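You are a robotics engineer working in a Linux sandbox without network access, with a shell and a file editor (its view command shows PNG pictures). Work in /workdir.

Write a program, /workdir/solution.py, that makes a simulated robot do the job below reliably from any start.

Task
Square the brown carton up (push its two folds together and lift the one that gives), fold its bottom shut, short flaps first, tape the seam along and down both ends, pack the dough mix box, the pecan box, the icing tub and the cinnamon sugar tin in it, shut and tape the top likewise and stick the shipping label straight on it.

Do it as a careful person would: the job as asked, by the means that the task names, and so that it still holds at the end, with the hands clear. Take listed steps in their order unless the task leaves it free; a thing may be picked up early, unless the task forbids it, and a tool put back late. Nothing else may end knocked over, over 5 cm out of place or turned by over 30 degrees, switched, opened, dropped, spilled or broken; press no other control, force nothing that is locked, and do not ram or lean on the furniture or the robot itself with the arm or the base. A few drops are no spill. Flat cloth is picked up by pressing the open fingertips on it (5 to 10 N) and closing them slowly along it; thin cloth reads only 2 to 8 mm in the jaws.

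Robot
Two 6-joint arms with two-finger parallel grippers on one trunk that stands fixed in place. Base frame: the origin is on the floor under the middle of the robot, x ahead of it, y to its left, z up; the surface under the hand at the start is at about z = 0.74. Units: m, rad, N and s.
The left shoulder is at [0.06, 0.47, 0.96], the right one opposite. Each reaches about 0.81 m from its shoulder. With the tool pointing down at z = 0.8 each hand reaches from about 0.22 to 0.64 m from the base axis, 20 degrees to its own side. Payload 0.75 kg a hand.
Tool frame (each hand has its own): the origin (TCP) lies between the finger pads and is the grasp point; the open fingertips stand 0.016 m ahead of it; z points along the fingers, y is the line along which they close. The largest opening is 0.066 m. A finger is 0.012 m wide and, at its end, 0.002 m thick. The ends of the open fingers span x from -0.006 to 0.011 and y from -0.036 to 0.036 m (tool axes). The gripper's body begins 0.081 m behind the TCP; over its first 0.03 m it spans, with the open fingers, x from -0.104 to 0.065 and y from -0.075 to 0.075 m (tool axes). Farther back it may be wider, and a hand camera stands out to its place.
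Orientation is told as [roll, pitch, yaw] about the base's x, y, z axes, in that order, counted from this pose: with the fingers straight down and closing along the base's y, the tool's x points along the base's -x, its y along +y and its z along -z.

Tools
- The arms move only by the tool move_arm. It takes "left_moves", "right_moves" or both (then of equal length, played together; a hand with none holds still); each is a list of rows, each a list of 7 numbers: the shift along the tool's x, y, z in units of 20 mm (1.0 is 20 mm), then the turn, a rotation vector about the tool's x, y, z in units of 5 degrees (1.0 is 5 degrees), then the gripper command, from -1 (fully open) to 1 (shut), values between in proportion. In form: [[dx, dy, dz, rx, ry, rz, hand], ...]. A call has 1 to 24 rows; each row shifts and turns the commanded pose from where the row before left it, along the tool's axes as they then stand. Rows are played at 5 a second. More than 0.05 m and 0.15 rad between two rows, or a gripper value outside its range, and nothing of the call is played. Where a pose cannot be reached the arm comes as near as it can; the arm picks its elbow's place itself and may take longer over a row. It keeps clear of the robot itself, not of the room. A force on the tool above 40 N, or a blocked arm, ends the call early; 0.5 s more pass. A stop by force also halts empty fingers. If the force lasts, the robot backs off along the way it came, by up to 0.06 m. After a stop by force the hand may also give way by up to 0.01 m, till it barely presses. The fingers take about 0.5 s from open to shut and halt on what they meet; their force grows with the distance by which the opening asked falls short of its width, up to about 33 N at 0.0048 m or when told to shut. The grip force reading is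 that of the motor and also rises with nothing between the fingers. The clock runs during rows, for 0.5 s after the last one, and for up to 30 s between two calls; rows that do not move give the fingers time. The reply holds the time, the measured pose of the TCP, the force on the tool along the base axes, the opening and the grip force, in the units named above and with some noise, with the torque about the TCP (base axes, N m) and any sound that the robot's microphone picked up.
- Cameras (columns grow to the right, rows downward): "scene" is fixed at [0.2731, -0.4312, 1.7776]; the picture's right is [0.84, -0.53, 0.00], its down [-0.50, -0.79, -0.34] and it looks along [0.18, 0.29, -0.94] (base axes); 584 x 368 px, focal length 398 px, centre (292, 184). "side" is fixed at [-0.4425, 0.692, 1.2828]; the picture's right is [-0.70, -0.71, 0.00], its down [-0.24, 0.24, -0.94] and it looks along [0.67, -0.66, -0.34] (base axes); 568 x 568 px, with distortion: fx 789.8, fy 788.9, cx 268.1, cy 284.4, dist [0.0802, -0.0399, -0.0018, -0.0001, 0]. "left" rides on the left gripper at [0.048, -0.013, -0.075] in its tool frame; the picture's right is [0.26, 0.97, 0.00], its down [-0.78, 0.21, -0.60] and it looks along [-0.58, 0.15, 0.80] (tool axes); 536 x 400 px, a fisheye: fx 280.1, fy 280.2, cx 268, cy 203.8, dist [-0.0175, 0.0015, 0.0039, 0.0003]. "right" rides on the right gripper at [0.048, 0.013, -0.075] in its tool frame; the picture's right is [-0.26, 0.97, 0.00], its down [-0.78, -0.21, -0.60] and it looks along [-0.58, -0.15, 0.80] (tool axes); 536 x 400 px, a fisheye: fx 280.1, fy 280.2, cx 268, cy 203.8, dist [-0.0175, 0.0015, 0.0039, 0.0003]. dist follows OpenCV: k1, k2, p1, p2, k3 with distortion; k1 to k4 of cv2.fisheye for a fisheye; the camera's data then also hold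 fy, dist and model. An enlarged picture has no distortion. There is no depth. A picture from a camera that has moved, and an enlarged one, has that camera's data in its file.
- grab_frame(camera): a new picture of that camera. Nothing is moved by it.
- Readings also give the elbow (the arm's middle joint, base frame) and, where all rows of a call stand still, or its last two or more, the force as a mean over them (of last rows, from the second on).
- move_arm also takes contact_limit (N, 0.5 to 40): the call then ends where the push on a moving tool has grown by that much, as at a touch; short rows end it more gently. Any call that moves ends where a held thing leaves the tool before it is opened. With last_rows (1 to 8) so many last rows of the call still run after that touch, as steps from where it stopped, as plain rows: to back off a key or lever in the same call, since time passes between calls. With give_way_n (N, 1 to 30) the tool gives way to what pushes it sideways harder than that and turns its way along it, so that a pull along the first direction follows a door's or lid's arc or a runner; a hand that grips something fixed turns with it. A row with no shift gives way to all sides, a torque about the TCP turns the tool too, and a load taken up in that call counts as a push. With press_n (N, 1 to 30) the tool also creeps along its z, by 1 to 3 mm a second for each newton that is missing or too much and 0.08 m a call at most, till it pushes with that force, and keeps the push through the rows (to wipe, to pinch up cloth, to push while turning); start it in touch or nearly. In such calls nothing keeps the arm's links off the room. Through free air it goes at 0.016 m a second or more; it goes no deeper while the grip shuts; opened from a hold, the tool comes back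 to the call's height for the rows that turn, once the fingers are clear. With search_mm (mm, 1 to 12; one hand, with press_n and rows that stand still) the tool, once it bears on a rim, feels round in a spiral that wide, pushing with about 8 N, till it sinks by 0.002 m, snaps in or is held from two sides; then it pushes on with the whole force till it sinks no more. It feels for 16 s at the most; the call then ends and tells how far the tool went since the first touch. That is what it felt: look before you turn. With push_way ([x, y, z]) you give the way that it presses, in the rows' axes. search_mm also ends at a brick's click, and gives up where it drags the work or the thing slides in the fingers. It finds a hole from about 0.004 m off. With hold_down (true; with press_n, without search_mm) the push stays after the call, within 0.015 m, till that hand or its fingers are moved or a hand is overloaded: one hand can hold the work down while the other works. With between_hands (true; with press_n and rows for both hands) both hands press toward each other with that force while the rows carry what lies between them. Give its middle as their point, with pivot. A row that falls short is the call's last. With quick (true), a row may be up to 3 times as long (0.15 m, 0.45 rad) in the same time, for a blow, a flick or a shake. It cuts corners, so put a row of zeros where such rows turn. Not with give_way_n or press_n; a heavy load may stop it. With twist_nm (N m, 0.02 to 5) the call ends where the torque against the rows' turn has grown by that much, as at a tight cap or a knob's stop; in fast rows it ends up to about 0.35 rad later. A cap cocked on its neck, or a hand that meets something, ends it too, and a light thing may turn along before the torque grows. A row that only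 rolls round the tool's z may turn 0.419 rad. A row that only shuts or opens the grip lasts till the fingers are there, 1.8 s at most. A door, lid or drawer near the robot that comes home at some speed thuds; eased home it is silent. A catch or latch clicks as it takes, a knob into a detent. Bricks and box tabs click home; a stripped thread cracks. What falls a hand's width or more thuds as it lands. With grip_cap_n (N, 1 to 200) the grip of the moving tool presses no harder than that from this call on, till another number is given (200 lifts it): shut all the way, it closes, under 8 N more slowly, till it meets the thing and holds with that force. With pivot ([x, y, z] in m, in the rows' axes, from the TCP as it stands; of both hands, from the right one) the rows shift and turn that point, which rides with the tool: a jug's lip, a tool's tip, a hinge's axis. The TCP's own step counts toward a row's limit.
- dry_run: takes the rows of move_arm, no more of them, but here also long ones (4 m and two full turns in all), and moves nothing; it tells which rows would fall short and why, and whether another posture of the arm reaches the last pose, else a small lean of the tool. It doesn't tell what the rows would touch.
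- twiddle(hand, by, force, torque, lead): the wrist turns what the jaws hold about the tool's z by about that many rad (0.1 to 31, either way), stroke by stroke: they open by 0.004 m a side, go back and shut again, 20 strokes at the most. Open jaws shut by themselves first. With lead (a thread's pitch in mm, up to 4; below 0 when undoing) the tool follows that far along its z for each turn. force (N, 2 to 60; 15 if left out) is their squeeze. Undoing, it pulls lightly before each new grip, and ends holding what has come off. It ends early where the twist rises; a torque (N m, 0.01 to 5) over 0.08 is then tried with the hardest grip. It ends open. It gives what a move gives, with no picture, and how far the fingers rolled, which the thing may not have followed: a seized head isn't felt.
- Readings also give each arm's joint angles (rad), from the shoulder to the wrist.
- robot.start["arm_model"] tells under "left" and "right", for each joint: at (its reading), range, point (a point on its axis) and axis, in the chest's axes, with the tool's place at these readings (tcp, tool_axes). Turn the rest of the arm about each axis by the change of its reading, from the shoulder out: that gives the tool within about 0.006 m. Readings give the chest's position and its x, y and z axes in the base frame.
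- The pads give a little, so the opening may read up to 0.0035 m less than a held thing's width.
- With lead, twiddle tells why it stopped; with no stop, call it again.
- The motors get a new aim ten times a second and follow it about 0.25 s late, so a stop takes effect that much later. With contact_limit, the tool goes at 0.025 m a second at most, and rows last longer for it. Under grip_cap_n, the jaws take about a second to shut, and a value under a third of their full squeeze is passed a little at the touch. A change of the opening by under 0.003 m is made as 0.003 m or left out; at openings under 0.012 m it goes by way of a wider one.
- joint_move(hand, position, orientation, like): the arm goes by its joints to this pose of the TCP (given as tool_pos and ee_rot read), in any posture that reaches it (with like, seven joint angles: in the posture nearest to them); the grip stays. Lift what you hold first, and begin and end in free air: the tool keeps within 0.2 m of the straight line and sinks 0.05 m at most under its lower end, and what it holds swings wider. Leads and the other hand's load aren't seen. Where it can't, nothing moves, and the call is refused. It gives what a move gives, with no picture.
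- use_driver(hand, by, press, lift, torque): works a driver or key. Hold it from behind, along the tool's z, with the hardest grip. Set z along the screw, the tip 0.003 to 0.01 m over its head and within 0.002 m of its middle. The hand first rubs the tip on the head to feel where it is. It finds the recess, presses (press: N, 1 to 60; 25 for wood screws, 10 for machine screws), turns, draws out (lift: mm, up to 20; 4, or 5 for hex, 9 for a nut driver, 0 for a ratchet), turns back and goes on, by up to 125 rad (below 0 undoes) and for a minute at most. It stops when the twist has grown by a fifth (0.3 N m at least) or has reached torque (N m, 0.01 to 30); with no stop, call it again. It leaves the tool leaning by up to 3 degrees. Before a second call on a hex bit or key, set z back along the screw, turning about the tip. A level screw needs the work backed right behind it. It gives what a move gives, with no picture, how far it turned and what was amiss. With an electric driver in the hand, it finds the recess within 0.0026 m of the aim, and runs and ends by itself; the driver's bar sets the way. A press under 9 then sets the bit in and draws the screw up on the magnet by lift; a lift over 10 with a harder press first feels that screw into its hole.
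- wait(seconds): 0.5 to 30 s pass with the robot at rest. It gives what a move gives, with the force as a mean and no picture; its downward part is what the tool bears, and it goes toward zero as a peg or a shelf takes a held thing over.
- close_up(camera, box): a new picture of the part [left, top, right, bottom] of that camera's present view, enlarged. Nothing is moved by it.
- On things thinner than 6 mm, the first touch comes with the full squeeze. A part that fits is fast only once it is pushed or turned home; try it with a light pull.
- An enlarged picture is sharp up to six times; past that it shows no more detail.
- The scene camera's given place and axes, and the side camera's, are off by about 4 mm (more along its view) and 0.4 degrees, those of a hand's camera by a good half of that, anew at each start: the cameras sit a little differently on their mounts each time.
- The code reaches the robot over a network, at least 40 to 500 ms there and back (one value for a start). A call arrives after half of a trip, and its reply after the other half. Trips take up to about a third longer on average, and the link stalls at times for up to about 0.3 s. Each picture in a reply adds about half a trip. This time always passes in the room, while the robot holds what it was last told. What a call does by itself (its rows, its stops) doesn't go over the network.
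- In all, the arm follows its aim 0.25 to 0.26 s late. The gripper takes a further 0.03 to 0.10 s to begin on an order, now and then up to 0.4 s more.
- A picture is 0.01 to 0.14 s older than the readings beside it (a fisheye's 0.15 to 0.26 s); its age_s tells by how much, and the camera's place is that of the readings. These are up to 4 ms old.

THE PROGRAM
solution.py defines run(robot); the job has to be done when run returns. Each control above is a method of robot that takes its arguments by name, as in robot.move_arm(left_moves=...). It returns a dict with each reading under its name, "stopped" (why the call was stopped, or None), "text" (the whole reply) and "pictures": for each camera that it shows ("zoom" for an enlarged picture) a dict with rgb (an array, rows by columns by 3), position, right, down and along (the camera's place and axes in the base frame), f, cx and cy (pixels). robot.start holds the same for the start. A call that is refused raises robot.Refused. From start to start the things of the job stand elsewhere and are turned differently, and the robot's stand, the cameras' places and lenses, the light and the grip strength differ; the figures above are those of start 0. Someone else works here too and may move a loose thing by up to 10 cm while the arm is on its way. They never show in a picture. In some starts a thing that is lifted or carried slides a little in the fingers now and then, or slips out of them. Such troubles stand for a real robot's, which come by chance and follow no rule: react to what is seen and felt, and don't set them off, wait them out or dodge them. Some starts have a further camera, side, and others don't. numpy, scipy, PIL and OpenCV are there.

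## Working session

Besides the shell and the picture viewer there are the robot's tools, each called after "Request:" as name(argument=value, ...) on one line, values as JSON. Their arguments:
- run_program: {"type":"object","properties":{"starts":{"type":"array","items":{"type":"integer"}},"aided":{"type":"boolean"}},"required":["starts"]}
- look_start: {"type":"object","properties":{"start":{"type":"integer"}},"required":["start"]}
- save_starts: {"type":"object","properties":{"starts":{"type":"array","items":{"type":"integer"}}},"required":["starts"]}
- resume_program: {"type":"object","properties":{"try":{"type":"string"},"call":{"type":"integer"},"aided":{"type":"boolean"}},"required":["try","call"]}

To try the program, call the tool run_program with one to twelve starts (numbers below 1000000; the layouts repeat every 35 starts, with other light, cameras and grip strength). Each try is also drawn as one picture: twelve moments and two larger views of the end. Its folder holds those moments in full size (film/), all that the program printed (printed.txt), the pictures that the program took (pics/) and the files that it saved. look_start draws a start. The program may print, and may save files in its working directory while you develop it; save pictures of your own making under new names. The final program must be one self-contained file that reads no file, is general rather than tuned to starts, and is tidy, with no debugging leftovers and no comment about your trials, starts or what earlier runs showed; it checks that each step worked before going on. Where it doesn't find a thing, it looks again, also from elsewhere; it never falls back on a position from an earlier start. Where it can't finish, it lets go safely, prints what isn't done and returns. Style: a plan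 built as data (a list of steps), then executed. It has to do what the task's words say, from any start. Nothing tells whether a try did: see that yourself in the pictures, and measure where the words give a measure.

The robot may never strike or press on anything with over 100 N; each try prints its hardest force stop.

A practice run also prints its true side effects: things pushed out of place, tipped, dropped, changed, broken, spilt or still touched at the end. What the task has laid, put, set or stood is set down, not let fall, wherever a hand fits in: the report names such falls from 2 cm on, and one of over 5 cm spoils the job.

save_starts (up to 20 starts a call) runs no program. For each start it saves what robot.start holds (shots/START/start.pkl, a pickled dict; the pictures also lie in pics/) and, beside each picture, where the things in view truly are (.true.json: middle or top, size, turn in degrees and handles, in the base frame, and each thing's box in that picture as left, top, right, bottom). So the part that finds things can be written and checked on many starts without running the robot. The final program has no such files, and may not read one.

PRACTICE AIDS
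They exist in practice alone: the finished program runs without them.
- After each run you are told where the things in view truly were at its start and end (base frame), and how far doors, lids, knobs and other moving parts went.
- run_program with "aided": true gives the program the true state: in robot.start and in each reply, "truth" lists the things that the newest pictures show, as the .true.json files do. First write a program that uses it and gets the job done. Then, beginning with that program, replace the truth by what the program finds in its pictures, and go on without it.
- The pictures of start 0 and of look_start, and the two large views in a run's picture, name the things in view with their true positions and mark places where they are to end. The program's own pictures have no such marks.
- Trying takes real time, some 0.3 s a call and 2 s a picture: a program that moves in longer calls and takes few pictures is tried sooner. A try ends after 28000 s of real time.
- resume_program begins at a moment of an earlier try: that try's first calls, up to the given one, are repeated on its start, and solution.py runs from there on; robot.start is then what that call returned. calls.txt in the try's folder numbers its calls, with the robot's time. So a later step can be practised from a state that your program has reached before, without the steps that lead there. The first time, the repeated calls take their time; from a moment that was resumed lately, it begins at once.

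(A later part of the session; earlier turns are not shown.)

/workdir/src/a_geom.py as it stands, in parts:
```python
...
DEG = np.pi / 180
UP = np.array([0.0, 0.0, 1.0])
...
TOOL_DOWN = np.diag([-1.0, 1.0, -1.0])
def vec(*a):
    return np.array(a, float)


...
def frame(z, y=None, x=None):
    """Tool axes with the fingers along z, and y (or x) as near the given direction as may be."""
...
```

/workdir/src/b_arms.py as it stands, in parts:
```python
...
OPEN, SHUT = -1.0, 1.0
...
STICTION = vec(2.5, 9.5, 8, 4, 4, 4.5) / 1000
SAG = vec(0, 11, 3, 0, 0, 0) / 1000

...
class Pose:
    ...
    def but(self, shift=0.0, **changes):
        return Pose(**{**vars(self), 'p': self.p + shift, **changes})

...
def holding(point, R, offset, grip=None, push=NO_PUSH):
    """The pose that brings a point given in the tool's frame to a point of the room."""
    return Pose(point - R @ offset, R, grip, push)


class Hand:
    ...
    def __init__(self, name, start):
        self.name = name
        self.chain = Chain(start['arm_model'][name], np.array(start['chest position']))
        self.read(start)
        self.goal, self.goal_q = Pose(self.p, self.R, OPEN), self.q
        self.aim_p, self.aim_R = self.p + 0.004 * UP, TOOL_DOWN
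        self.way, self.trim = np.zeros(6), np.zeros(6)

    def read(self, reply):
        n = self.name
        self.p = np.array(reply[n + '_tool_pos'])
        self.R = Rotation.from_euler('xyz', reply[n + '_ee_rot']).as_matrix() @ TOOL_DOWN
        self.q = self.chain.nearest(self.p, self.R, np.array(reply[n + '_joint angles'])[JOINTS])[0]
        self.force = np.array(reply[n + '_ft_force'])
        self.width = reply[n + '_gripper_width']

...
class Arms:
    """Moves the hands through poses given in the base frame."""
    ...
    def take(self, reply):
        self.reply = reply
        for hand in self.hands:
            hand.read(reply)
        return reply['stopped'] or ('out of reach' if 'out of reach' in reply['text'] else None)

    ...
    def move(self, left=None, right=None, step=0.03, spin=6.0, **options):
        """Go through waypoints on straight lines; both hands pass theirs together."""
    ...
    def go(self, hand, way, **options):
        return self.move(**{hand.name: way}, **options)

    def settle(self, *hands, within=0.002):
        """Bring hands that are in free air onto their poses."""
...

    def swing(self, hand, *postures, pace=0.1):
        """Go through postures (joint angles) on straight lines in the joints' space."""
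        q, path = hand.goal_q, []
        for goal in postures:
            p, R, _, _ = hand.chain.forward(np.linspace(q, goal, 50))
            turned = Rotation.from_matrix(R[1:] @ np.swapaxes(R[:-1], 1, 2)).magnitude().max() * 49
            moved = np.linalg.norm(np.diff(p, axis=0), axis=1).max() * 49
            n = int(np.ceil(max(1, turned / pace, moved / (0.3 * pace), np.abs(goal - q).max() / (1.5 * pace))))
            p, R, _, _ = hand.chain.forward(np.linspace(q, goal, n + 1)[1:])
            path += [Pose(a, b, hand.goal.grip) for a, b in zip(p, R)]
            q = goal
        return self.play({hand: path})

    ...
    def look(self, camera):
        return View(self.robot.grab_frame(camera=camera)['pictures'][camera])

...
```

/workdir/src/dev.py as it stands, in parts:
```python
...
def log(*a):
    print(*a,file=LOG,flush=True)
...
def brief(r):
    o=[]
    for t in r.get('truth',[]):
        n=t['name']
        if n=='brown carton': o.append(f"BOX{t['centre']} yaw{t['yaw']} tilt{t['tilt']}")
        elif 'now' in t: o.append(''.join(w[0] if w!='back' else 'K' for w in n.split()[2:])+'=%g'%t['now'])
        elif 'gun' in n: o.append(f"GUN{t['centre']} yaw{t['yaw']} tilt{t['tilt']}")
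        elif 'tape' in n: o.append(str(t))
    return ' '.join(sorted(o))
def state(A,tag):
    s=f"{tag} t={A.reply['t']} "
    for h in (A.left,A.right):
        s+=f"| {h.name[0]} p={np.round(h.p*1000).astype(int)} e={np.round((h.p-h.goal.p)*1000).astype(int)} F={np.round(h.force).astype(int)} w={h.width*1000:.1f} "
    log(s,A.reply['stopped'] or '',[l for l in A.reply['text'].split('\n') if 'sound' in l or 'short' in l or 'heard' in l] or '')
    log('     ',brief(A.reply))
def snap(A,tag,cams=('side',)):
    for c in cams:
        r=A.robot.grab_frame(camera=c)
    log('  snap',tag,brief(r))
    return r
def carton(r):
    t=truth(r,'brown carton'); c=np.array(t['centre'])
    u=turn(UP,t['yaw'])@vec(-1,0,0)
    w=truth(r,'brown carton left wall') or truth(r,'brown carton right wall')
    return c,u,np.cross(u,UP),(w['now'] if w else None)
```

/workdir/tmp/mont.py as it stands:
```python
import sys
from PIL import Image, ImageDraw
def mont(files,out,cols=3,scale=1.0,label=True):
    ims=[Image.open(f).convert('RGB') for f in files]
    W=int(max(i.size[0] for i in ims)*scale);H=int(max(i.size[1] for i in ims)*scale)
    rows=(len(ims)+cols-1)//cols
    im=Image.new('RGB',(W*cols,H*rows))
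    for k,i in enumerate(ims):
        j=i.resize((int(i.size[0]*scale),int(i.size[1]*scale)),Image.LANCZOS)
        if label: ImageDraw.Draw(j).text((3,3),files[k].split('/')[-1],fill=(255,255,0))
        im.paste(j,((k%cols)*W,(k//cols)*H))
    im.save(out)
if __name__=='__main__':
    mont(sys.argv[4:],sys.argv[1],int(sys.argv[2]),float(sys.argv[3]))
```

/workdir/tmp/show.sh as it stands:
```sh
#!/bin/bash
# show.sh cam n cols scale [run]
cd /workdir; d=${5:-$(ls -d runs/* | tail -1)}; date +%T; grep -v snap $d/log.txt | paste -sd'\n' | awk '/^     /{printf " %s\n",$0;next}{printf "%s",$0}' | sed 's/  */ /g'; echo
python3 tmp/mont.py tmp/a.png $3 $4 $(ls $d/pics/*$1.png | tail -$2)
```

```bash
cd /workdir && tmp/show.sh "" 5 3 0.9
```

```text
13:23:29
above t=3.8 | l p=[367 141 956] e=[ 0 2 -3] F=[-8 6 0] w=0.0 | r p=[ 354 -306 973] e=[-1 1 4] F=[10 3 0] w=65.9 BOX[0.382, -0.01, 0.742] yaw-92.0 tilt0 Kbf=0 Ktf=0 Kw=178 fbf=0 lbf=0 ltf=0 lw=2
near t=5.6 | l p=[364 139 779] e=[-3 -1 1] F=[2 0 3] w=0.0 | r p=[ 358 -307 795] e=[2 0 6] F=[2 0 4] w=65.9 BOX[0.382, -0.01, 0.742] yaw-92.0 tilt0 Kbf=0 Ktf=0 Kw=178 fbf=0 lbf=0 ltf=0 lw=2
settled t=8.1 | l p=[367 140 778] e=[ 0 0 -1] F=[ 6 -6 -6] w=0.0 | r p=[ 357 -307 791] e=[1 1 1] F=[ 1 0 -7] w=65.9 BOX[0.382, -0.01, 0.742] yaw-92.0 tilt0 Kbf=0 Ktf=0 Kw=178 fbf=0 lbf=0 ltf=0 lw=2
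down t=10.2 | l p=[368 141 755] e=[0 0 0] F=[-1 1 2] w=0.0 | r p=[ 362 -308 774] e=[0 0 0] F=[ 0 -1 2] w=65.3 stopped in row 6 (right hand): the force on the tool passed its limit at 42 N (the readings are from after the stop); the commanded pose is now the measured one BOX[0.382, -0.01, 0.742] yaw-92.0 tilt0 Kbf=0 Ktf=0 Kw=178 fbf=0 lbf=0 ltf=0 lw=2
table -0.0033044889482526374 0.004562209121581118in t=11.8 | l p=[373 125 760] e=[0 0 0] F=[ 4 -4 -3] w=0.0 | r p=[ 364 -304 773] e=[0 0 0] F=[0 2 0] w=65.9 stopped in row 6 (right hand): the force on the tool passed its limit at 40 N (the readings are from after the stop); the commanded pose is now the measured one BOX[0.382, -0.01, 0.742] yaw-92.0 tilt0 Kbf=0 Ktf=0 Kw=178 fbf=0 ftf=0 lbf=0 ltf=0 lw=2
h-0.001 t=13.8 | l p=[368 126 756] e=[1 2 2] F=[ 4 -1 2] w=0.0 | r p=[ 360 -277 777] e=[ 3 -4 1] F=[-7 -2 3] w=65.9 BOX[0.382, -0.01, 0.742] yaw-92.0 tilt0 Kbf=0 Ktf=0 Kw=178 fbf=0 ftf=0 lbf=0 ltf=0 lw=2
 8N t=15.1 | l p=[357 99 763] e=[ -9 -15 9] F=[-8 5 4] w=0.0 | r p=[ 354 -264 777] e=[-3 9 2] F=[-7 -2 3] w=65.9 BOX[0.383, 0.002, 0.742] yaw-93.0 tilt0 Kbf=0 Ktf=0 Kw=178 fbf=0 ftf=0 lbf=0 ltf=0 lw=2
 22N t=16.4 | l p=[336 76 766] e=[-30 -37 12] F=[-5 4 -1] w=0.0 | r p=[ 346 -254 786] e=[-10 19 0] F=[ -1 -10 -10] w=65.9 BOX[0.381, 0.01, 0.742] yaw-95.0 tilt0 Kbf=0 Ktf=0 Kw=176.7 fbf=0 ftf=0 lbf=0 ltf=0 lw=3.3
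h0.0015 t=20.7 | l p=[372 121 762] e=[ 5 -3 6] F=[ 4 -4 15] w=0.0 | r p=[ 361 -270 779] e=[4 3 3] F=[-1 0 4] w=65.9 BOX[0.388, 0.009, 0.742] yaw-98.0 tilt0 Kbf=0 Ktf=0 Kw=178 fbf=0.1 ftf=0.1 lbf=0 ltf=-0 lw=2
 8N t=21.9 | l p=[372 114 762] e=[5 1 5] F=[-2 13 19] w=0.0 | r p=[ 357 -263 779] e=[ 0 10 3] F=[-5 -3 3] w=65.9 BOX[0.387, 0.002, 0.742] yaw-98.0 tilt0 Kbf=0 Ktf=0 Kw=178 fbf=0.1 ftf=0.1 lbf=0 ltf=-0 lw=2
 22N t=23.3 | l p=[355 93 764] e=[-11 -20 7] F=[ 0 12 14] w=0.0 | r p=[ 351 -258 787] e=[-6 15 2] F=[ -1 -12 -10] w=65.9 BOX[0.382, 0.007, 0.743] yaw-98.0 tilt1 Kbf=0 Ktf=0 Kw=178 fbf=0.1 ftf=0.2 lbf=0 ltf=-0 lw=2
h0.003 t=27.6 | l p=[360 116 763] e=[-6 -8 5] F=[-7 -9 35] w=0.0 | r p=[ 362 -271 780] e=[5 2 4] F=[2 0 1] w=65.9 BOX[0.378, 0.024, 0.742] yaw-102.0 tilt0 Kbf=0.1 Ktf=0.1 Kw=178 fbf=0.1 ftf=0.2 lbf=0 ltf=-0.3 lw=2
 8N t=28.6 | l p=[365 115 763] e=[0 0 0] F=[ 6 -3 0] w=0.3 | r p=[ 362 -270 780] e=[0 0 0] F=[0 1 0] w=65.9 stopped in row 3 (left hand): the force on the tool passed its limit at 40 N (the readings are from after the stop); the commanded pose is now the measured one BOX[0.382, 0.024, 0.742] yaw-103.0 tilt0 Kbf=0.1 Ktf=0.1 Kw=178 fbf=0.2 ftf=0.2 lbf=-0.1 ltf=-0.3 lw=2
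 22N t=30.4 | l p=[371 102 763] e=[ 5 -11 5] F=[-4 14 22] w=0.0 | r p=[ 340 -244 792] e=[-17 29 6] F=[-1 0 -7] w=65.9 BOX[0.387, 0.011, 0.742] yaw-104.0 tilt0 Kbf=0.1 Ktf=0.1 Kw=178 fbf=0.2 ftf=0.2 lbf=-0.1 ltf=-0.3 lw=2
h0.0045 t=34.5 | l p=[370 125 763] e=[3 1 3] F=[-3 -6 30] w=0.0 | r p=[ 360 -272 778] e=[3 1 2] F=[2 1 4] w=65.9 BOX[0.379, 0.032, 0.742] yaw-108.0 tilt0 Ktf=0.1 Kw=178 fbf=0.2 ftf=0.2 lbf=-0.1 ltf=-0.3 lw=2
 8N t=35.8 | l p=[372 123 763] e=[0 0 0] F=[ 2 -3 2] w=0.0 | r p=[ 357 -267 778] e=[0 0 0] F=[0 1 0] w=65.9 stopped in row 3 (left hand): the force on the tool passed its limit at 40 N (the readings are from after the stop); the commanded pose is now the measured one BOX[0.38, 0.031, 0.742] yaw-108.0 tilt0 Ktf=0.1 Kw=178 fbf=0.2 ftf=0.2 lbf=-0.1 ltf=-0.3 lw=2
 22N t=37.1 | l p=[372 122 763] e=[0 0 0] F=[0 0 2] w=0.0 | r p=[ 355 -260 786] e=[0 0 0] F=[0 0 2] w=65.9 stopped in row 4 (left hand): the force on the tool passed its limit at 40 N (the readings are from after the stop); the commanded pose is now the measured one BOX[0.381, 0.029, 0.742] yaw-108.0 tilt0 Kbf=0.1 Ktf=0.1 Kw=178 fbf=0.2 ftf=0.2 lbf=-0.1 ltf=-0.3 lw=2
```

View /workdir/tmp/a.png

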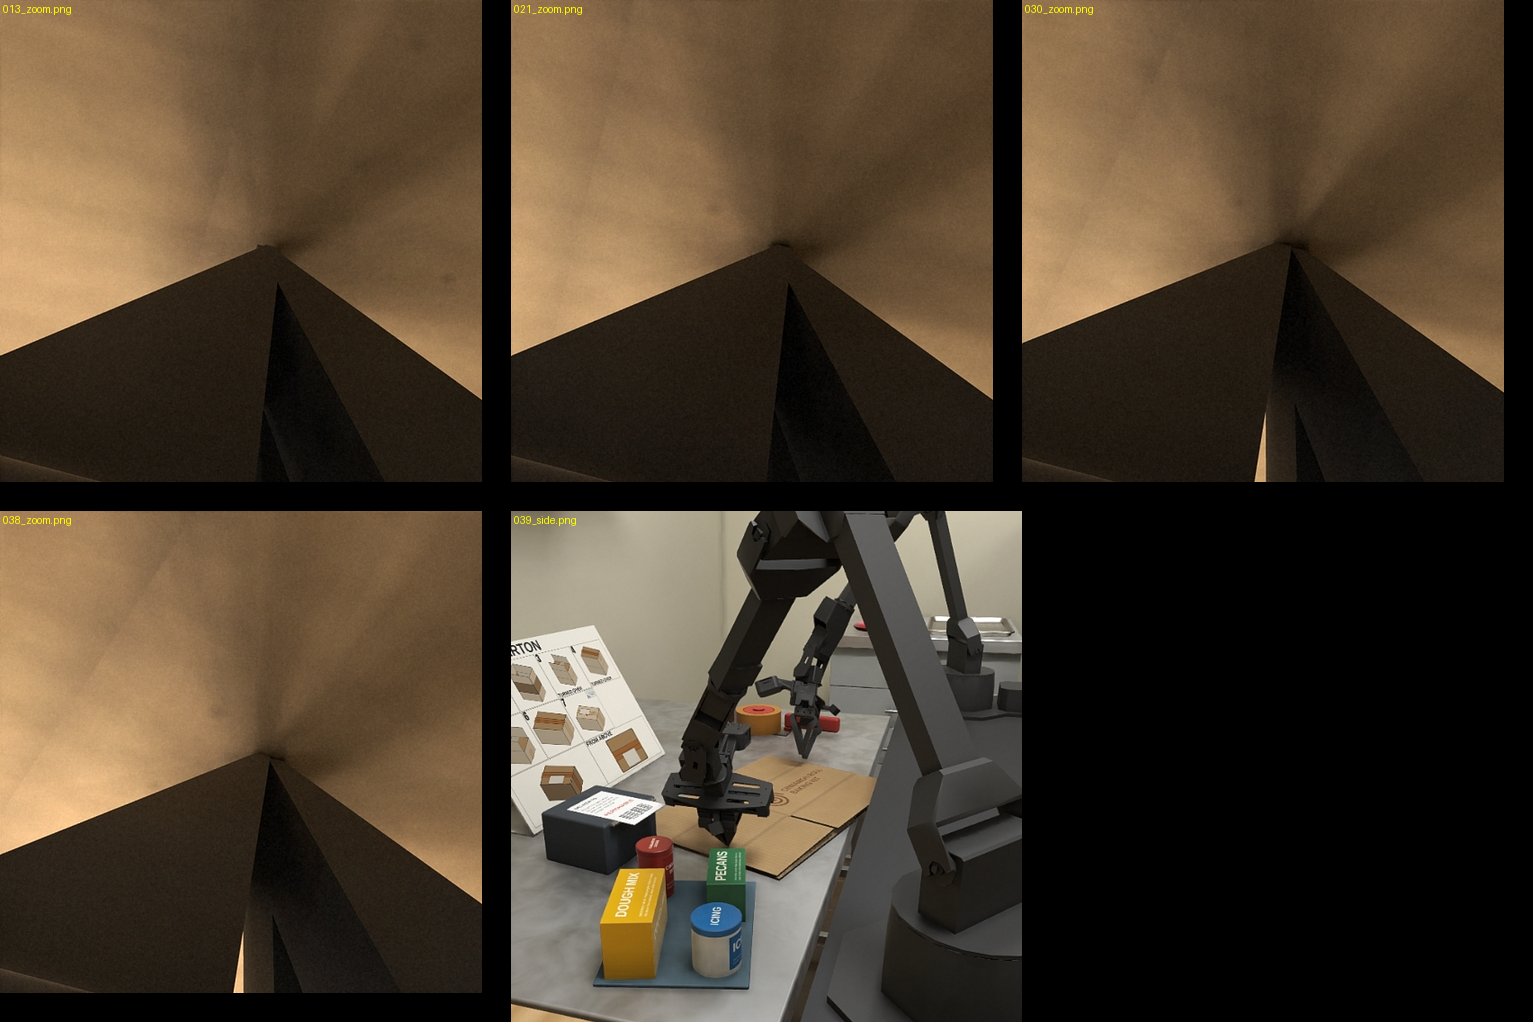

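```bash
cd /workdir && sed -i 's/^STIFFNESS = .*/STIFFNESS = vec(68, 900, 900, 100, 400, 40)/' src/b_arms.py && cat > src/exp9.py <<'E'
def run(robot):
    A=Arms(robot); L,R=A.left,A.right
    c,u,v,_=carton(robot.start); c[2]=0.74
    def P(a,b,w): return c+a*u+b*v+w*UP
    def lt(p,T,F=0,Fz=0):
        Rt=frame(-UP*np.cos(T*DEG)-u*np.sin(T*DEG),x=u); return holding(p,Rt,vec(0.009,0,0.016),SHUT,-F*u+Fz*UP)
    def rt(p,T,F=0,Fz=0):
        Rt=frame(-UP*np.cos(T*DEG)+u*np.sin(T*DEG),y=u); return holding(p,Rt,vec(0.004,-0.033,0.016),OPEN,F*u+Fz*UP)
    T=25; b=-0.02
    A.move(left=lt(P(0.15,b,0.2),T),right=rt(P(-0.32,b,0.2),27)); state(A,'above')
    A.move(left=lt(P(0.15,b,0.02),T),right=rt(P(-0.32,b,0.02),27)); state(A,'near')
    A.move(left=lt(P(0.15,b,-0.012),T),step=0.003,contact_limit=5); state(A,'down')
    A.move(right=rt(P(-0.32,b,-0.012),27),step=0.003,contact_limit=5); state(A,'down')
    zl=L.p[2]-lt(P(0,0,0),T).p[2]; zr=R.p[2]-rt(P(0,0,0),27).p[2]; log('table',zl,zr)
    A.move(left=lt(P(0.135,b,zl),T),right=rt(P(-0.275,b,zr),27),step=0.005); state(A,'in')
    for z in (0.005,0.01,0.02,0.035):
        A.move(right=rt(P(-0.275,b,zr+z),27),step=0.005); state(A,'z%g'%z)
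    for a in (0.13,0.125,0.12):
        A.move(left=lt(P(a,b,zl),T),step=0.005); state(A,'a%g'%a)
    for F in (4,8,14):
        A.move(left=lt(P(0.12,b,zl),T,F,-2),right=rt(P(-0.275,b,zr+0.04),27,F),step=0.005); state(A,'F%g'%F)
        if carton(A.reply)[3]>10: break
    snap(A,'',('side',))
    for g,T,s in ((30,25,0.01),(40,25,0.01),(55,25,0.01),(65,30,0.01)):
        A.move(left=lt(P(0.12-s,b,zl),T,3,-1),right=rt(P(-0.11-s-0.17*np.cos(g*DEG),b,0.17*np.sin(g*DEG)-0.005),27),step=0.008); state(A,'g%d'%g)
        snap(A,'g%d'%g)
    c,u,v,g0=carton(A.reply); c[2]=0.74
    if g0<40: return
    def top(g,press):
        s=0.17-0.030/np.sin(g*DEG)
        return rt(P(-0.122-s*np.cos(g*DEG),0,s*np.sin(g*DEG)+zr-press),27)
    A.move(right=top(g0,0.002),step=0.008); state(A,'press'); snap(A,'')
    A.move(left=[lt(P(0.16,b,0.05),25),lt(P(0.18,b,0.25),25),lt(P(0.3,b,0.25),25)]); state(A,'left off'); snap(A,'')
    for g in (75,90,100,110,120,130):
        A.move(right=top(g,0.004),step=0.008); state(A,'o%d'%g); snap(A,'')
    A.move(right=top(110,0.0),step=0.008); state(A,'b110'); snap(A,'')
    A.move(right=top(90,0.0),step=0.008); state(A,'b90'); snap(A,'')
    A.move(right=top(70,-0.02),step=0.008); state(A,'b70'); snap(A,'')
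    A.move(right=top(70,-0.08),step=0.008); state(A,'up'); snap(A,'')
    A.take(robot.wait(seconds=10)); state(A,'waited')
E
cat src/a_geom.py src/b_arms.py src/dev.py src/exp9.py > solution.py
```

```text
(no output)
```

Request:
run_program(starts=[24], aided=true)

```text
start 24: the program ran to its end; ended at 28 s after 24 calls; force stops 0; side effects: none; picture: runs/017_start24/film.png
truly, at the start (base frame, m): brown carton middle [0.382, -0.01, 0.742], turned -92.0 degrees; dough mix box middle [0.395, 0.377, 0.779], turned -72.0 degrees; brown carton inside top [0.332, -0.008, 0.828], turned -92.0 degrees; pecan box middle [0.33, 0.262, 0.771], turned -72.0 degrees; icing tub middle [0.302, 0.378, 0.774], turned -75.0 degrees; cinnamon sugar tin middle [0.424, 0.265, 0.78], turned -75.0 degrees; shipping label middle [0.524, 0.175, 0.815], turned -99.0 degrees; brown carton left wall middle [0.383, 0.026, 0.749], turned to 2.0 degrees (shut 90.0, open 0.0); brown carton left bottom flap middle [0.288, 0.029, 0.749], turned to 0.0 degrees (shut 90.0, open 0.0); brown carton front bottom flap middle [0.283, -0.006, 0.742], turned to 0.0 degrees (shut 90.0, open 0.0); packing board middle [0.361, 0.323, 0.742], turned -75.0 degrees; brown carton back wall middle [0.375, -0.179, 0.752], turned to 178.0 degrees (shut 90.0, open 0.0); brown carton back bottom flap middle [0.277, -0.176, 0.752], turned to 0.0 degrees (shut 90.0, open 0.0); brown carton left top flap middle [0.478, 0.022, 0.749], turned to 0.0 degrees (shut 90.0, open 0.0); brown carton front top flap middle [0.481, -0.013, 0.742], turned to 0.0 degrees (shut 90.0, open 0.0); brown carton back top flap middle [0.474, -0.183, 0.752], turned to 0.0 degrees (shut 90.0, open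 0.0)
truly, at the end (base frame, m): brown carton middle [0.382, -0.01, 0.742], turned -92.0 degrees; dough mix box middle [0.395, 0.377, 0.779], turned -72.0 degrees; brown carton inside top [0.332, -0.008, 0.828], turned -92.0 degrees; pecan box middle [0.33, 0.262, 0.771], turned -72.0 degrees; icing tub middle [0.302, 0.378, 0.774], turned -75.0 degrees; cinnamon sugar tin middle [0.424, 0.265, 0.78], turned -75.0 degrees; shipping label middle [0.524, 0.175, 0.815], turned -99.0 degrees; brown carton left wall middle [0.383, 0.026, 0.749], turned to 2.0 degrees (shut 90.0, open 0.0); brown carton left bottom flap middle [0.288, 0.029, 0.749], turned to 0.0 degrees (shut 90.0, open 0.0); brown carton left top flap middle [0.478, 0.022, 0.749], turned to 0.0 degrees (shut 90.0, open 0.0); brown carton front bottom flap middle [0.283, -0.006, 0.742], turned to 0.0 degrees (shut 90.0, open 0.0); brown carton front top flap middle [0.481, -0.013, 0.742], turned to 0.0 degrees (shut 90.0, open 0.0); brown carton back wall middle [0.375, -0.179, 0.752], turned to 178.0 degrees (shut 90.0, open 0.0); brown carton back bottom flap middle [0.277, -0.176, 0.752], turned to 0.0 degrees (shut 90.0, open 0.0); label feeder middle [0.549, 0.171, 0.777], turned -99.0 degrees; brown carton back top flap middle [0.474, -0.183, 0.752], turned to 0.0 degrees (shut 90.0, open 0.0)
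truly, parts that move: brown carton left wall turns from 90 (shut) to 0 (open) degrees: 2 at the start, 2 to 2 on the way, 2 at the end; brown carton left bottom flap turns from 90 (shut) to 0 (open) degrees: 0 at the start, 0 to 0 on the way, 0 at the end; brown carton front bottom flap turns from 90 (shut) to 0 (open) degrees: 0 at the start, 0 to 0 on the way, 0 at the end; brown carton back wall turns from 90 (shut) to 0 (open) degrees: 178 at the start, 178 to 178 on the way, 178 at the end; brown carton back bottom flap turns from 90 (shut) to 0 (open) degrees: 0 at the start, 0 to 0 on the way, 0 at the end; brown carton left top flap turns from 90 (shut) to 0 (open) degrees: 0 at the start, 0 to 0 on the way, 0 at the end; brown carton front top flap turns from 90 (shut) to 0 (open) degrees: 0 at the start, 0 to 0 on the way, 0 at the end; brown carton back top flap turns from 90 (shut) to 0 (open) degrees: 0 at the start, 0 to 0 on the way, 0 at the end
```

```bash
cd /workdir && tmp/show.sh side 18 6 0.42
```

```text
13:25:14
above t=3.9 | l p=[367 140 956] e=[ 0 1 -2] F=[-8 6 -1] w=0.0 | r p=[ 355 -306 974] e=[-1 1 4] F=[10 3 -1] w=65.9 BOX[0.382, -0.01, 0.742] yaw-92.0 tilt0 Kbf=0 Ktf=0 Kw=178 fbf=0 lbf=0 ltf=0 lw=2
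near t=5.8 | l p=[365 138 778] e=[-2 -1 0] F=[2 0 4] w=0.0 | r p=[ 358 -307 795] e=[3 0 6] F=[3 0 5] w=65.9 BOX[0.382, -0.01, 0.742] yaw-92.0 tilt0 Kbf=0 Ktf=0 Kw=178 fbf=0 lbf=0 ltf=0 lw=2
down t=7.4 | l p=[363 141 764] e=[0 0 0] F=[ 2 -1 -5] w=0.0 | r p=[ 359 -307 794] e=[3 0 5] F=[ 1 1 -1] w=65.9 stopped in row 5 (left hand): the force on the tool changed by as much as was asked; the commanded pose now lies on the row's line, as far along as the tool got BOX[0.382, -0.01, 0.742] yaw-92.0 tilt0 Kbf=0 Ktf=0 Kw=178 fbf=0 lbf=0 ltf=0 lw=2
down t=9.2 | l p=[363 140 764] e=[ 0 -1 1] F=[ 2 -2 0] w=0.0 | r p=[ 357 -308 782] e=[0 0 0] F=[ 4 1 -8] w=65.9 stopped in row 6 (right hand): the force on the tool changed by as much as was asked; the commanded pose now lies on the row's line, as far along as the tool got BOX[0.382, -0.01, 0.742] yaw-92.0 tilt0 Kbf=0 Ktf=0 Kw=178 fbf=0 lbf=0 ltf=0 lw=2
table 0.00579551105174736 0.012562209121581125in t=11.8 | l p=[370 124 771] e=[4 0 6] F=[-8 6 3] w=0.0 | r p=[ 361 -262 788] e=[3 0 7] F=[-7 -4 5] w=65.9 BOX[0.382, -0.01, 0.742] yaw-92.0 tilt0 Kbf=0 Ktf=0 Kw=178 fbf=0 ftf=0 lbf=0 ltf=0 lw=2
z0.005 t=12.8 | l p=[370 124 771] e=[ 4 -1 6] F=[-7 6 3] w=0.0 | r p=[ 362 -262 794] e=[4 1 7] F=[ 1 0 -8] w=65.9 BOX[0.382, -0.01, 0.742] yaw-92.0 tilt0 Kbf=0 Ktf=0 Kw=178 fbf=0 ftf=0 lbf=0 ltf=0 lw=2
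z0.01 t=13.8 | l p=[370 124 771] e=[ 4 -1 7] F=[-6 6 3] w=0.0 | r p=[ 361 -262 797] e=[4 0 5] F=[-1 -1 -8] w=65.9 BOX[0.382, -0.01, 0.742] yaw-92.0 tilt0 Kbf=0 Ktf=0 Kw=178 fbf=0 ftf=0 lbf=0 ltf=0 lw=2
z0.02 t=14.9 | l p=[371 123 771] e=[ 4 -1 7] F=[-5 6 4] w=0.0 | r p=[ 360 -261 807] e=[3 1 5] F=[-1 0 -7] w=65.9 BOX[0.382, -0.01, 0.742] yaw-92.0 tilt0 Kbf=0 Ktf=0 Kw=178 fbf=0 ftf=0 lbf=0 ltf=0 lw=2
z0.035 t=16.3 | l p=[371 123 771] e=[ 4 -1 7] F=[-5 5 2] w=0.0 | r p=[ 359 -262 823] e=[2 1 7] F=[-2 0 -8] w=65.9 BOX[0.382, -0.01, 0.742] yaw-92.0 tilt0 Kbf=0 Ktf=0 Kw=178 fbf=0 ftf=0 lbf=0 ltf=0 lw=2
a0.13 t=17.3 | l p=[368 118 770] e=[ 2 -1 5] F=[-6 6 3] w=0.0 | r p=[ 360 -262 824] e=[2 1 7] F=[-1 0 -7] w=65.9 BOX[0.382, -0.01, 0.742] yaw-92.0 tilt0 Kbf=0 Ktf=0 Kw=178 fbf=0 ftf=0 lbf=0 ltf=0 lw=2
a0.125 t=18.2 | l p=[368 113 770] e=[ 2 -1 6] F=[-7 6 3] w=0.0 | r p=[ 360 -261 824] e=[3 1 7] F=[-1 1 -7] w=65.9 BOX[0.382, -0.01, 0.742] yaw-92.0 tilt0 Kbf=0 Ktf=0 Kw=178 fbf=0 ftf=0 lbf=0 ltf=0 lw=2
a0.12 t=19.2 | l p=[369 108 770] e=[ 3 -2 6] F=[-7 6 3] w=0.0 | r p=[ 360 -261 824] e=[3 1 8] F=[-1 1 -7] w=65.9 BOX[0.382, -0.01, 0.742] yaw-92.0 tilt0 Kbf=0 Ktf=0 Kw=178 fbf=0 ftf=0 lbf=0 ltf=0 lw=2
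F4 t=20.2 | l p=[363 102 770] e=[-3 -7 6] F=[-4 3 4] w=0.0 | r p=[ 356 -257 828] e=[-2 5 6] F=[ 1 -1 -7] w=65.9 BOX[0.382, -0.01, 0.742] yaw-92.0 tilt0 Kbf=0 Ktf=0 Kw=178 fbf=0 ftf=0 lbf=0 ltf=0 lw=2
F8 t=20.9 | l p=[354 96 770] e=[-12 -13 6] F=[-6 5 3] w=0.0 | r p=[ 352 -251 829] e=[-5 11 7] F=[-2 -1 -6] w=65.9 BOX[0.382, -0.01, 0.742] yaw-92.0 tilt0 Kbf=0 Ktf=0 Kw=178 fbf=0 ftf=0 lbf=0 ltf=0 lw=2
F14 t=21.9 | l p=[345 87 770] e=[-21 -22 6] F=[-6 7 4] w=0.0 | r p=[ 348 -243 830] e=[-9 19 8] F=[ 3 0 -5] w=65.9 BOX[0.382, -0.01, 0.742] yaw-92.0 tilt0 Kbf=0 Ktf=0 Kw=178 fbf=0 ftf=0 lbf=0 ltf=0 lw=2
g30 t=23.4 | l p=[361 91 769] e=[-5 -8 4] F=[-7 7 4] w=0.0 | r p=[ 358 -253 855] e=[0 2 6] F=[-1 1 -8] w=65.9 BOX[0.382, -0.01, 0.742] yaw-92.0 tilt0 Kbf=0 Ktf=0 Kw=178 fbf=0 ftf=0 lbf=0 ltf=0 lw=2
g40 t=24.9 | l p=[361 91 769] e=[-5 -8 4] F=[-7 6 3] w=0.0 | r p=[ 358 -238 879] e=[0 0 5] F=[-1 1 -8] w=65.9 BOX[0.382, -0.01, 0.742] yaw-92.0 tilt0 Kbf=0 Ktf=0 Kw=178 fbf=0 ftf=0 lbf=0 ltf=0 lw=2
g55 t=26.7 | l p=[361 91 768] e=[-5 -8 4] F=[-6 6 3] w=0.0 | r p=[ 358 -205 909] e=[-1 0 6] F=[-1 -1 -7] w=65.9 BOX[0.382, -0.01, 0.742] yaw-92.0 tilt0 Kbf=0 Ktf=0 Kw=178 fbf=0 ftf=0 lbf=0 ltf=0 lw=2
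g65 t=28.2 | l p=[363 96 766] e=[-3 -4 2] F=[ 6 -6 -5] w=0.0 | r p=[ 359 -181 923] e=[-1 -2 5] F=[-8 -6 0] w=65.9 BOX[0.382, -0.01, 0.742] yaw-92.0 tilt0 Kbf=0 Ktf=0 Kw=178 fbf=0 ftf=0 lbf=0 ltf=0 lw=2
```

View /workdir/tmp/a.png

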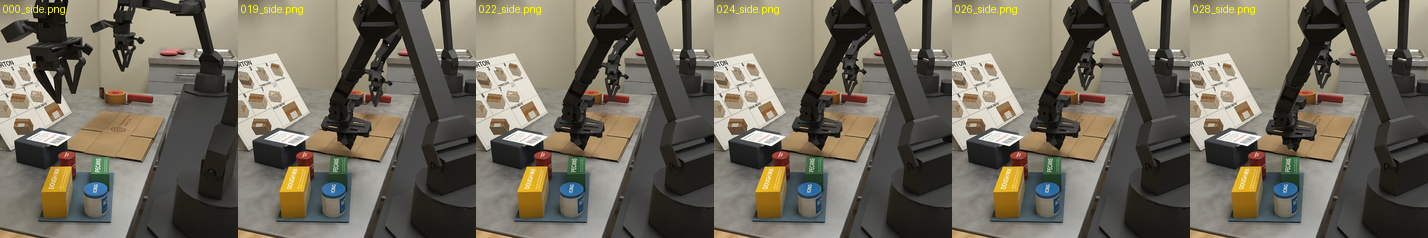

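```bash
cd /workdir && python3 - <<'E'
s=open('src/b_arms.py').read()
s=s.replace("SAG = vec(0, 11, 3, 0, 0, 0) / 1000","SAG = vec(0, 2, 2, 0, 0, 0) / 1000")
s=s.replace("self.p + 0.004 * UP, TOOL_DOWN","self.p, TOOL_DOWN")
s=s.replace('''    def swing(self, hand''','''    def feel(self, hand, way, most, stride=0.003):
        """Creep along a direction till the hand comes no farther. Returns how far it got, or None."""
        first, lag = hand.goal, []
        for gone in np.arange(stride, most + stride, stride):
            self.go(hand, first.but(way * gone))
            lag.append((hand.goal.p - hand.p) @ way)
            if lag[-1] - min(lag) > 0.0028:
                gone -= lag[-1] - min(lag)
                self.go(hand, first.but(way * gone))
                return gone
        return None

    def swing(self, hand''')
open('src/b_arms.py','w').write(s)
s=open('src/exp9.py').read()
a=s.index("    A.move(left=lt(P(0.15,b,0.02),T)"); b=s.index("    A.move(left=lt(P(0.135,b,zl),T),right")
s=s[:a]+'''    A.move(left=lt(P(0.15,b,0.012),T),right=rt(P(-0.32,b,0.012),27)); state(A,'near')
    zl=0.012-A.feel(L,-UP,0.03); state(A,'down')
    zr=0.012-A.feel(R,-UP,0.03); state(A,'down'); log('table',zl,zr)
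'''+s[b:]
open('src/exp9.py','w').write(s)
E
cat src/a_geom.py src/b_arms.py src/dev.py src/exp9.py > solution.py
```

```text
(no output)
```

Request:
run_program(starts=[24], aided=true)

```text
start 24: the program ran to its end; ended at 35 s after 34 calls; force stops 0; side effects: kit carton left is still touched; kit carton right is still touched; kit carton back is still touched; picture: runs/018_start24/film.png
truly, at the start (base frame, m): brown carton middle [0.382, -0.01, 0.742], turned -92.0 degrees; dough mix box middle [0.395, 0.377, 0.779], turned -72.0 degrees; brown carton inside top [0.332, -0.008, 0.828], turned -92.0 degrees; pecan box middle [0.33, 0.262, 0.771], turned -72.0 degrees; icing tub middle [0.302, 0.378, 0.774], turned -75.0 degrees; cinnamon sugar tin middle [0.424, 0.265, 0.78], turned -75.0 degrees; shipping label middle [0.524, 0.175, 0.815], turned -99.0 degrees; brown carton left wall middle [0.383, 0.026, 0.749], turned to 2.0 degrees (shut 90.0, open 0.0); brown carton left bottom flap middle [0.288, 0.029, 0.749], turned to 0.0 degrees (shut 90.0, open 0.0); brown carton front bottom flap middle [0.283, -0.006, 0.742], turned to 0.0 degrees (shut 90.0, open 0.0); packing board middle [0.361, 0.323, 0.742], turned -75.0 degrees; brown carton back wall middle [0.375, -0.179, 0.752], turned to 178.0 degrees (shut 90.0, open 0.0); brown carton back bottom flap middle [0.277, -0.176, 0.752], turned to 0.0 degrees (shut 90.0, open 0.0); brown carton left top flap middle [0.478, 0.022, 0.749], turned to 0.0 degrees (shut 90.0, open 0.0); brown carton front top flap middle [0.481, -0.013, 0.742], turned to 0.0 degrees (shut 90.0, open 0.0); brown carton back top flap middle [0.474, -0.183, 0.752], turned to 0.0 degrees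 (shut 90.0, open 0.0)
truly, at the end (base frame, m): brown carton middle [0.387, -0.007, 0.806], turned -91.0 degrees; dough mix box middle [0.395, 0.377, 0.779], turned -72.0 degrees; brown carton inside top [0.338, 0.04, 0.879], turned -91.0 degrees; pecan box middle [0.33, 0.262, 0.771], turned -72.0 degrees; icing tub middle [0.302, 0.378, 0.774], turned -75.0 degrees; cinnamon sugar tin middle [0.424, 0.265, 0.78], turned -75.0 degrees; shipping label middle [0.524, 0.175, 0.815], turned -99.0 degrees; brown carton back wall middle [0.386, -0.146, 0.905], turned to 178.0 degrees (shut 90.0, open 0.0); brown carton left wall middle [0.388, 0.026, 0.793], turned to 2.0 degrees (shut 90.0, open 0.0); brown carton back bottom flap middle [0.287, -0.144, 0.905], turned to 0.0 degrees (shut 90.0, open 0.0); brown carton left bottom flap middle [0.293, 0.027, 0.792], turned to 0.0 degrees (shut 90.0, open 0.0); brown carton back top flap middle [0.484, -0.147, 0.905], turned to 0.0 degrees (shut 90.0, open 0.0); brown carton left top flap middle [0.482, 0.025, 0.793], turned to 0.0 degrees (shut 90.0, open 0.0); brown carton front bottom flap middle [0.288, -0.006, 0.806], turned to -0.0 degrees (shut 90.0, open 0.0); brown carton front top flap middle [0.486, -0.008, 0.806], turned to 0.0 degrees (shut 90.0, open 0.0); label feeder middle [0.549, 0.171, 0.777], turned -99.0 degrees
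truly, parts that move: brown carton left wall turns from 90 (shut) to 0 (open) degrees: 2 at the start, 2 to 2 on the way, 2 at the end; brown carton left bottom flap turns from 90 (shut) to 0 (open) degrees: 0 at the start, 0 to 0 on the way, 0 at the end; brown carton front bottom flap turns from 90 (shut) to 0 (open) degrees: 0 at the start, 0 to 0 on the way, -0 at the end; brown carton back wall turns from 90 (shut) to 0 (open) degrees: 178 at the start, 178 to 178 on the way, 178 at the end; brown carton back bottom flap turns from 90 (shut) to 0 (open) degrees: 0 at the start, 0 to 0 on the way, 0 at the end; brown carton left top flap turns from 90 (shut) to 0 (open) degrees: 0 at the start, 0 to 0 on the way, 0 at the end; brown carton front top flap turns from 90 (shut) to 0 (open) degrees: 0 at the start, 0 to 0 on the way, 0 at the end; brown carton back top flap turns from 90 (shut) to 0 (open) degrees: 0 at the start, 0 to 0 on the way, 0 at the end
```

```bash
cd /workdir && tmp/show.sh side 18 6 0.42
```

```text
13:27:23
above t=3.9 | l p=[367 141 956] e=[ 0 2 -3] F=[-8 6 0] w=0.0 | r p=[ 354 -306 974] e=[-1 1 5] F=[10 3 0] w=65.9 BOX[0.382, -0.01, 0.742] yaw-92.0 tilt0 Kbf=0 Ktf=0 Kw=178 fbf=0 lbf=0 ltf=0 lw=2
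near t=5.9 | l p=[362 141 769] e=[-5 1 -1] F=[ 2 -1 3] w=0.0 | r p=[ 355 -307 789] e=[-1 0 7] F=[3 0 4] w=65.9 BOX[0.382, -0.01, 0.742] yaw-92.0 tilt0 Kbf=0 Ktf=0 Kw=178 fbf=0 lbf=0 ltf=0 lw=2
down t=10.5 | l p=[362 140 756] e=[-5 1 -3] F=[ 2 -2 -8] w=0.0 | r p=[ 354 -308 787] e=[-2 -1 6] F=[2 1 4] w=65.9 BOX[0.382, -0.01, 0.742] yaw-92.0 tilt0 Kbf=0 Ktf=0 Kw=178 fbf=0 lbf=0 ltf=0 lw=2
down t=15.2 | l p=[362 140 756] e=[-5 1 -2] F=[ 1 -2 -7] w=0.0 | r p=[ 352 -307 774] e=[-3 0 5] F=[ 5 0 -6] w=65.9 BOX[0.382, -0.01, 0.742] yaw-92.0 tilt0 Kbf=0 Ktf=0 Kw=178 fbf=0 lbf=0 ltf=0 lw=2
table 0.0005999999999999374 0.00019999999999998144in t=17.8 | l p=[365 126 759] e=[-2 2 0] F=[-8 5 3] w=0.0 | r p=[ 356 -264 773] e=[-1 -2 4] F=[-7 -4 5] w=65.9 BOX[0.383, -0.001, 0.742] yaw-92.0 tilt0 Kbf=0 Ktf=0 Kw=178 fbf=0 ftf=0 lbf=0 ltf=0 lw=2
z0.005 t=18.7 | l p=[365 126 759] e=[-2 2 0] F=[-7 6 4] w=0.0 | r p=[ 355 -263 776] e=[-2 -1 1] F=[-1 -1 -9] w=65.9 BOX[0.383, 0.0, 0.742] yaw-92.0 tilt0 Kbf=0 Ktf=0 Kw=178 fbf=0 ftf=0 lbf=0 ltf=0 lw=2
z0.01 t=19.7 | l p=[365 126 759] e=[-1 2 0] F=[-7 7 4] w=0.0 | r p=[ 356 -263 782] e=[-1 -1 2] F=[ 1 0 -9] w=65.9 BOX[0.383, 0.0, 0.744] yaw-92.0 tilt1 Kbf=0 Ktf=0 Kw=178 fbf=0 ftf=0 lbf=0 ltf=0 lw=2
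z0.02 t=20.9 | l p=[366 126 759] e=[-1 2 0] F=[-6 6 5] w=0.0 | r p=[ 356 -263 792] e=[-1 -1 3] F=[ 2 0 -8] w=65.9 BOX[0.384, 0.0, 0.747] yaw-92.0 tilt3 Kbf=0 Ktf=0 Kw=178 fbf=0 ftf=0 lbf=0 ltf=0 lw=2
z0.035 t=22.2 | l p=[366 126 759] e=[-1 2 0] F=[-5 5 4] w=0.0 | r p=[ 355 -263 807] e=[-2 -1 3] F=[-1 -1 -9] w=65.9 BOX[0.384, 0.0, 0.751] yaw-92.0 tilt4 Kbf=0 Ktf=0 Kw=178 fbf=0 ftf=0 lbf=0 ltf=0 lw=2
a0.13 t=23.2 | l p=[368 124 759] e=[2 5 0] F=[-9 10 6] w=0.0 | r p=[ 356 -264 807] e=[-1 -2 3] F=[-1 -1 -8] w=65.9 BOX[0.385, -0.001, 0.751] yaw-92.0 tilt4 Kbf=0 Ktf=0 Kw=178 fbf=0 ftf=0 lbf=0 ltf=0 lw=2
a0.125 t=24.2 | l p=[370 123 759] e=[3 9 0] F=[-8 12 7] w=0.0 | r p=[ 356 -265 807] e=[-1 -3 3] F=[ 0 -1 -8] w=65.9 BOX[0.387, -0.002, 0.751] yaw-93.0 tilt5 Kbf=0 Ktf=0 Kw=178 fbf=-0 ftf=0 lbf=0 ltf=0 lw=2
a0.12 t=25.2 | l p=[372 121 758] e=[ 6 12 0] F=[-9 14 8] w=0.0 | r p=[ 358 -268 807] e=[ 1 -5 3] F=[ 1 -4 -8] w=65.9 BOX[0.389, -0.005, 0.751] yaw-93.0 tilt5 Kbf=0 Ktf=0 Kw=178 fbf=-0 ftf=0 lbf=0 ltf=0 lw=2
F4 t=26.1 | l p=[373 120 758] e=[ 7 11 -1] F=[-9 17 11] w=0.0 | r p=[ 360 -268 812] e=[ 3 -5 3] F=[ 4 -6 -9] w=65.9 BOX[0.39, -0.005, 0.753] yaw-92.0 tilt5 Kbf=0 Ktf=0 Kw=178 fbf=-0 ftf=0 lbf=0 ltf=0 lw=2
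F8 t=26.9 | l p=[373 120 758] e=[ 7 10 -1] F=[-7 21 12] w=0.0 | r p=[ 358 -268 812] e=[ 1 -6 3] F=[ 3 -12 -6] w=65.9 BOX[0.389, -0.006, 0.753] yaw-93.0 tilt5 Kbf=0 Ktf=0 Kw=178 fbf=-0 ftf=0 lbf=0 ltf=0 lw=2
F14 t=27.9 | l p=[373 119 758] e=[ 7 10 -1] F=[-2 23 9] w=0.0 | r p=[ 358 -268 812] e=[ 1 -6 3] F=[ 2 -17 -6] w=66.2 BOX[0.389, -0.006, 0.753] yaw-93.0 tilt5 Kbf=0 Ktf=0 Kw=178 fbf=-0 ftf=0 lbf=0 ltf=0 lw=2
g30 t=29.7 | l p=[376 113 759] e=[10 14 0] F=[-7 17 8] w=0.0 | r p=[ 360 -267 851] e=[ 3 -12 1] F=[-1 -8 -7] w=65.9 BOX[0.392, -0.011, 0.765] yaw-93.0 tilt11 Kbf=0 Ktf=0 Kw=178 fbf=-0 ftf=0 lbf=0 ltf=0 lw=2
g40 t=31.2 | l p=[370 105 760] e=[4 5 1] F=[-4 10 8] w=0.0 | r p=[ 358 -246 876] e=[ 0 -8 3] F=[ 0 -4 -8] w=65.9 BOX[0.389, -0.013, 0.78] yaw-92.0 tilt19 Kbf=0 Ktf=0 Kw=178 fbf=-0 ftf=0 lbf=0 ltf=0 lw=2
g55 t=33.1 | l p=[368 101 760] e=[2 2 1] F=[-3 8 7] w=0.0 | r p=[ 360 -208 906] e=[ 1 -3 3] F=[ 0 -2 -8] w=65.9 BOX[0.388, -0.01, 0.797] yaw-91.0 tilt28 Kbf=0 Ktf=0 Kw=178 fbf=-0 ftf=0 lbf=0 ltf=0 lw=2
g65 t=34.7 | l p=[364 99 760] e=[-2 -2 1] F=[ 7 -3 0] w=0.0 | r p=[ 365 -186 921] e=[ 5 -7 3] F=[ -9 -11 1] w=65.9 BOX[0.387, -0.007, 0.806] yaw-91.0 tilt32 Kbf=0 Ktf=0 Kw=178 fbf=-0 ftf=0 lbf=0 ltf=0 lw=2
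```

View /workdir/tmp/a.png

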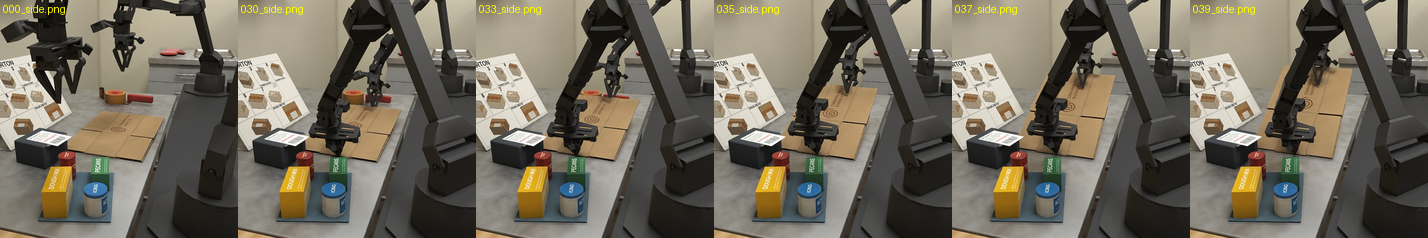

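```bash
cd /workdir && cat > src/exp9.py <<'E'
def run(robot):
    A=Arms(robot); L,R=A.left,A.right
    c,u,v,_=carton(robot.start); c[2]=0.74
    def P(a,b,w): return c+a*u+b*v+w*UP
    TL,TR=vec(0.004,0.033,0.016),vec(0.004,-0.033,0.016)
    def lt(p,T,F=0,Fz=0):
        Rt=frame(-UP*np.cos(T*DEG)-u*np.sin(T*DEG),y=u); return holding(p,Rt,TL,OPEN,-F*u+Fz*UP)
    def rt(p,T,F=0,Fz=0):
        Rt=frame(-UP*np.cos(T*DEG)+u*np.sin(T*DEG),y=u); return holding(p,Rt,TR,OPEN,F*u+Fz*UP)
    def tip(h): return ((h.p+h.R@(TL if h is L else TR))-c)@np.column_stack([u,v,UP])
    T=25; b=-0.025
    A.move(left=lt(P(0.14,b,0.2),T),right=rt(P(-0.31,b,0.2),T))
    A.move(left=lt(P(0.14,b,0.012),T),right=rt(P(-0.31,b,0.012),T)); A.settle(L,R); state(A,'near')
    A.feel(L,-UP,0.03); A.feel(R,-UP,0.03); state(A,'down')
    zl,zr=tip(L)[2],tip(R)[2]; log('table',zl,zr)
    A.move(left=lt(P(0.116,b,zl+0.001),T),right=rt(P(-0.282,b,zr+0.001),T),step=0.005); state(A,'in')
    al,ar=tip(L)[0],tip(R)[0]; log(tip(L),tip(R))
    for hl,hr in ((0.0,0.0),(0.003,0.0),(0.0,0.009),(0.003,0.009),(0.005,0.007)):
        A.move(left=lt(P(al+0.004,b,zl+hl),T),right=rt(P(ar-0.008,b,zr+hr),T),step=0.005)
        A.settle(L,R,within=0.001)
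        A.move(left=lt(P(al-0.001,b,zl+hl),T),right=rt(P(ar-0.001,b,zr+hr),T),step=0.002)
        log('H',hl,hr,tip(L)-vec(0,0,zl),tip(R)-vec(0,0,zr))
        A.move(left=lt(P(al-0.001,b,zl+hl),T,7),right=rt(P(ar-0.001,b,zr+hr),T,7),step=0.005); state(A,' 7N')
        log('H',hl,hr,tip(L)-vec(0,0,zl),tip(R)-vec(0,0,zr))
        A.move(left=lt(P(al-0.001,b,zl+hl),T,7),right=rt(P(ar-0.001,b,zr+hr+0.012),T,7),step=0.005); state(A,' lift')
        A.move(left=lt(P(al-0.001,b,zl+hl),T,18),right=rt(P(ar-0.001,b,zr+hr+0.012),T,18),step=0.005); state(A,' 18N')
        A.look('left'); A.look('right')
        if carton(A.reply)[3]>6: break
        A.move(left=lt(P(al,b,zl+hl),T,0),right=rt(P(ar,b,zr+hr),T,0),step=0.005)
    snap(A,'',('side',))
E
cat src/a_geom.py src/b_arms.py src/dev.py src/exp9.py > solution.py; sed -i 's/if .gun. in n: o.append/if "gun" in n and GUN: o.append/; s/^LOG=/GUN=1\nLOG=/' src/dev.py; python3 - <<'E'
s=open('/workdir/src/dev.py').read()
s=s.replace("""elif 'now' in t: o.append""","""elif 'now' in t and (abs(t['now'])>1.9 and 'back wall' not in n): o.append""")
open('/workdir/src/dev.py','w').write(s)
E
cat src/a_geom.py src/b_arms.py src/dev.py src/exp9.py > solution.py
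```

```text
(no output)
```

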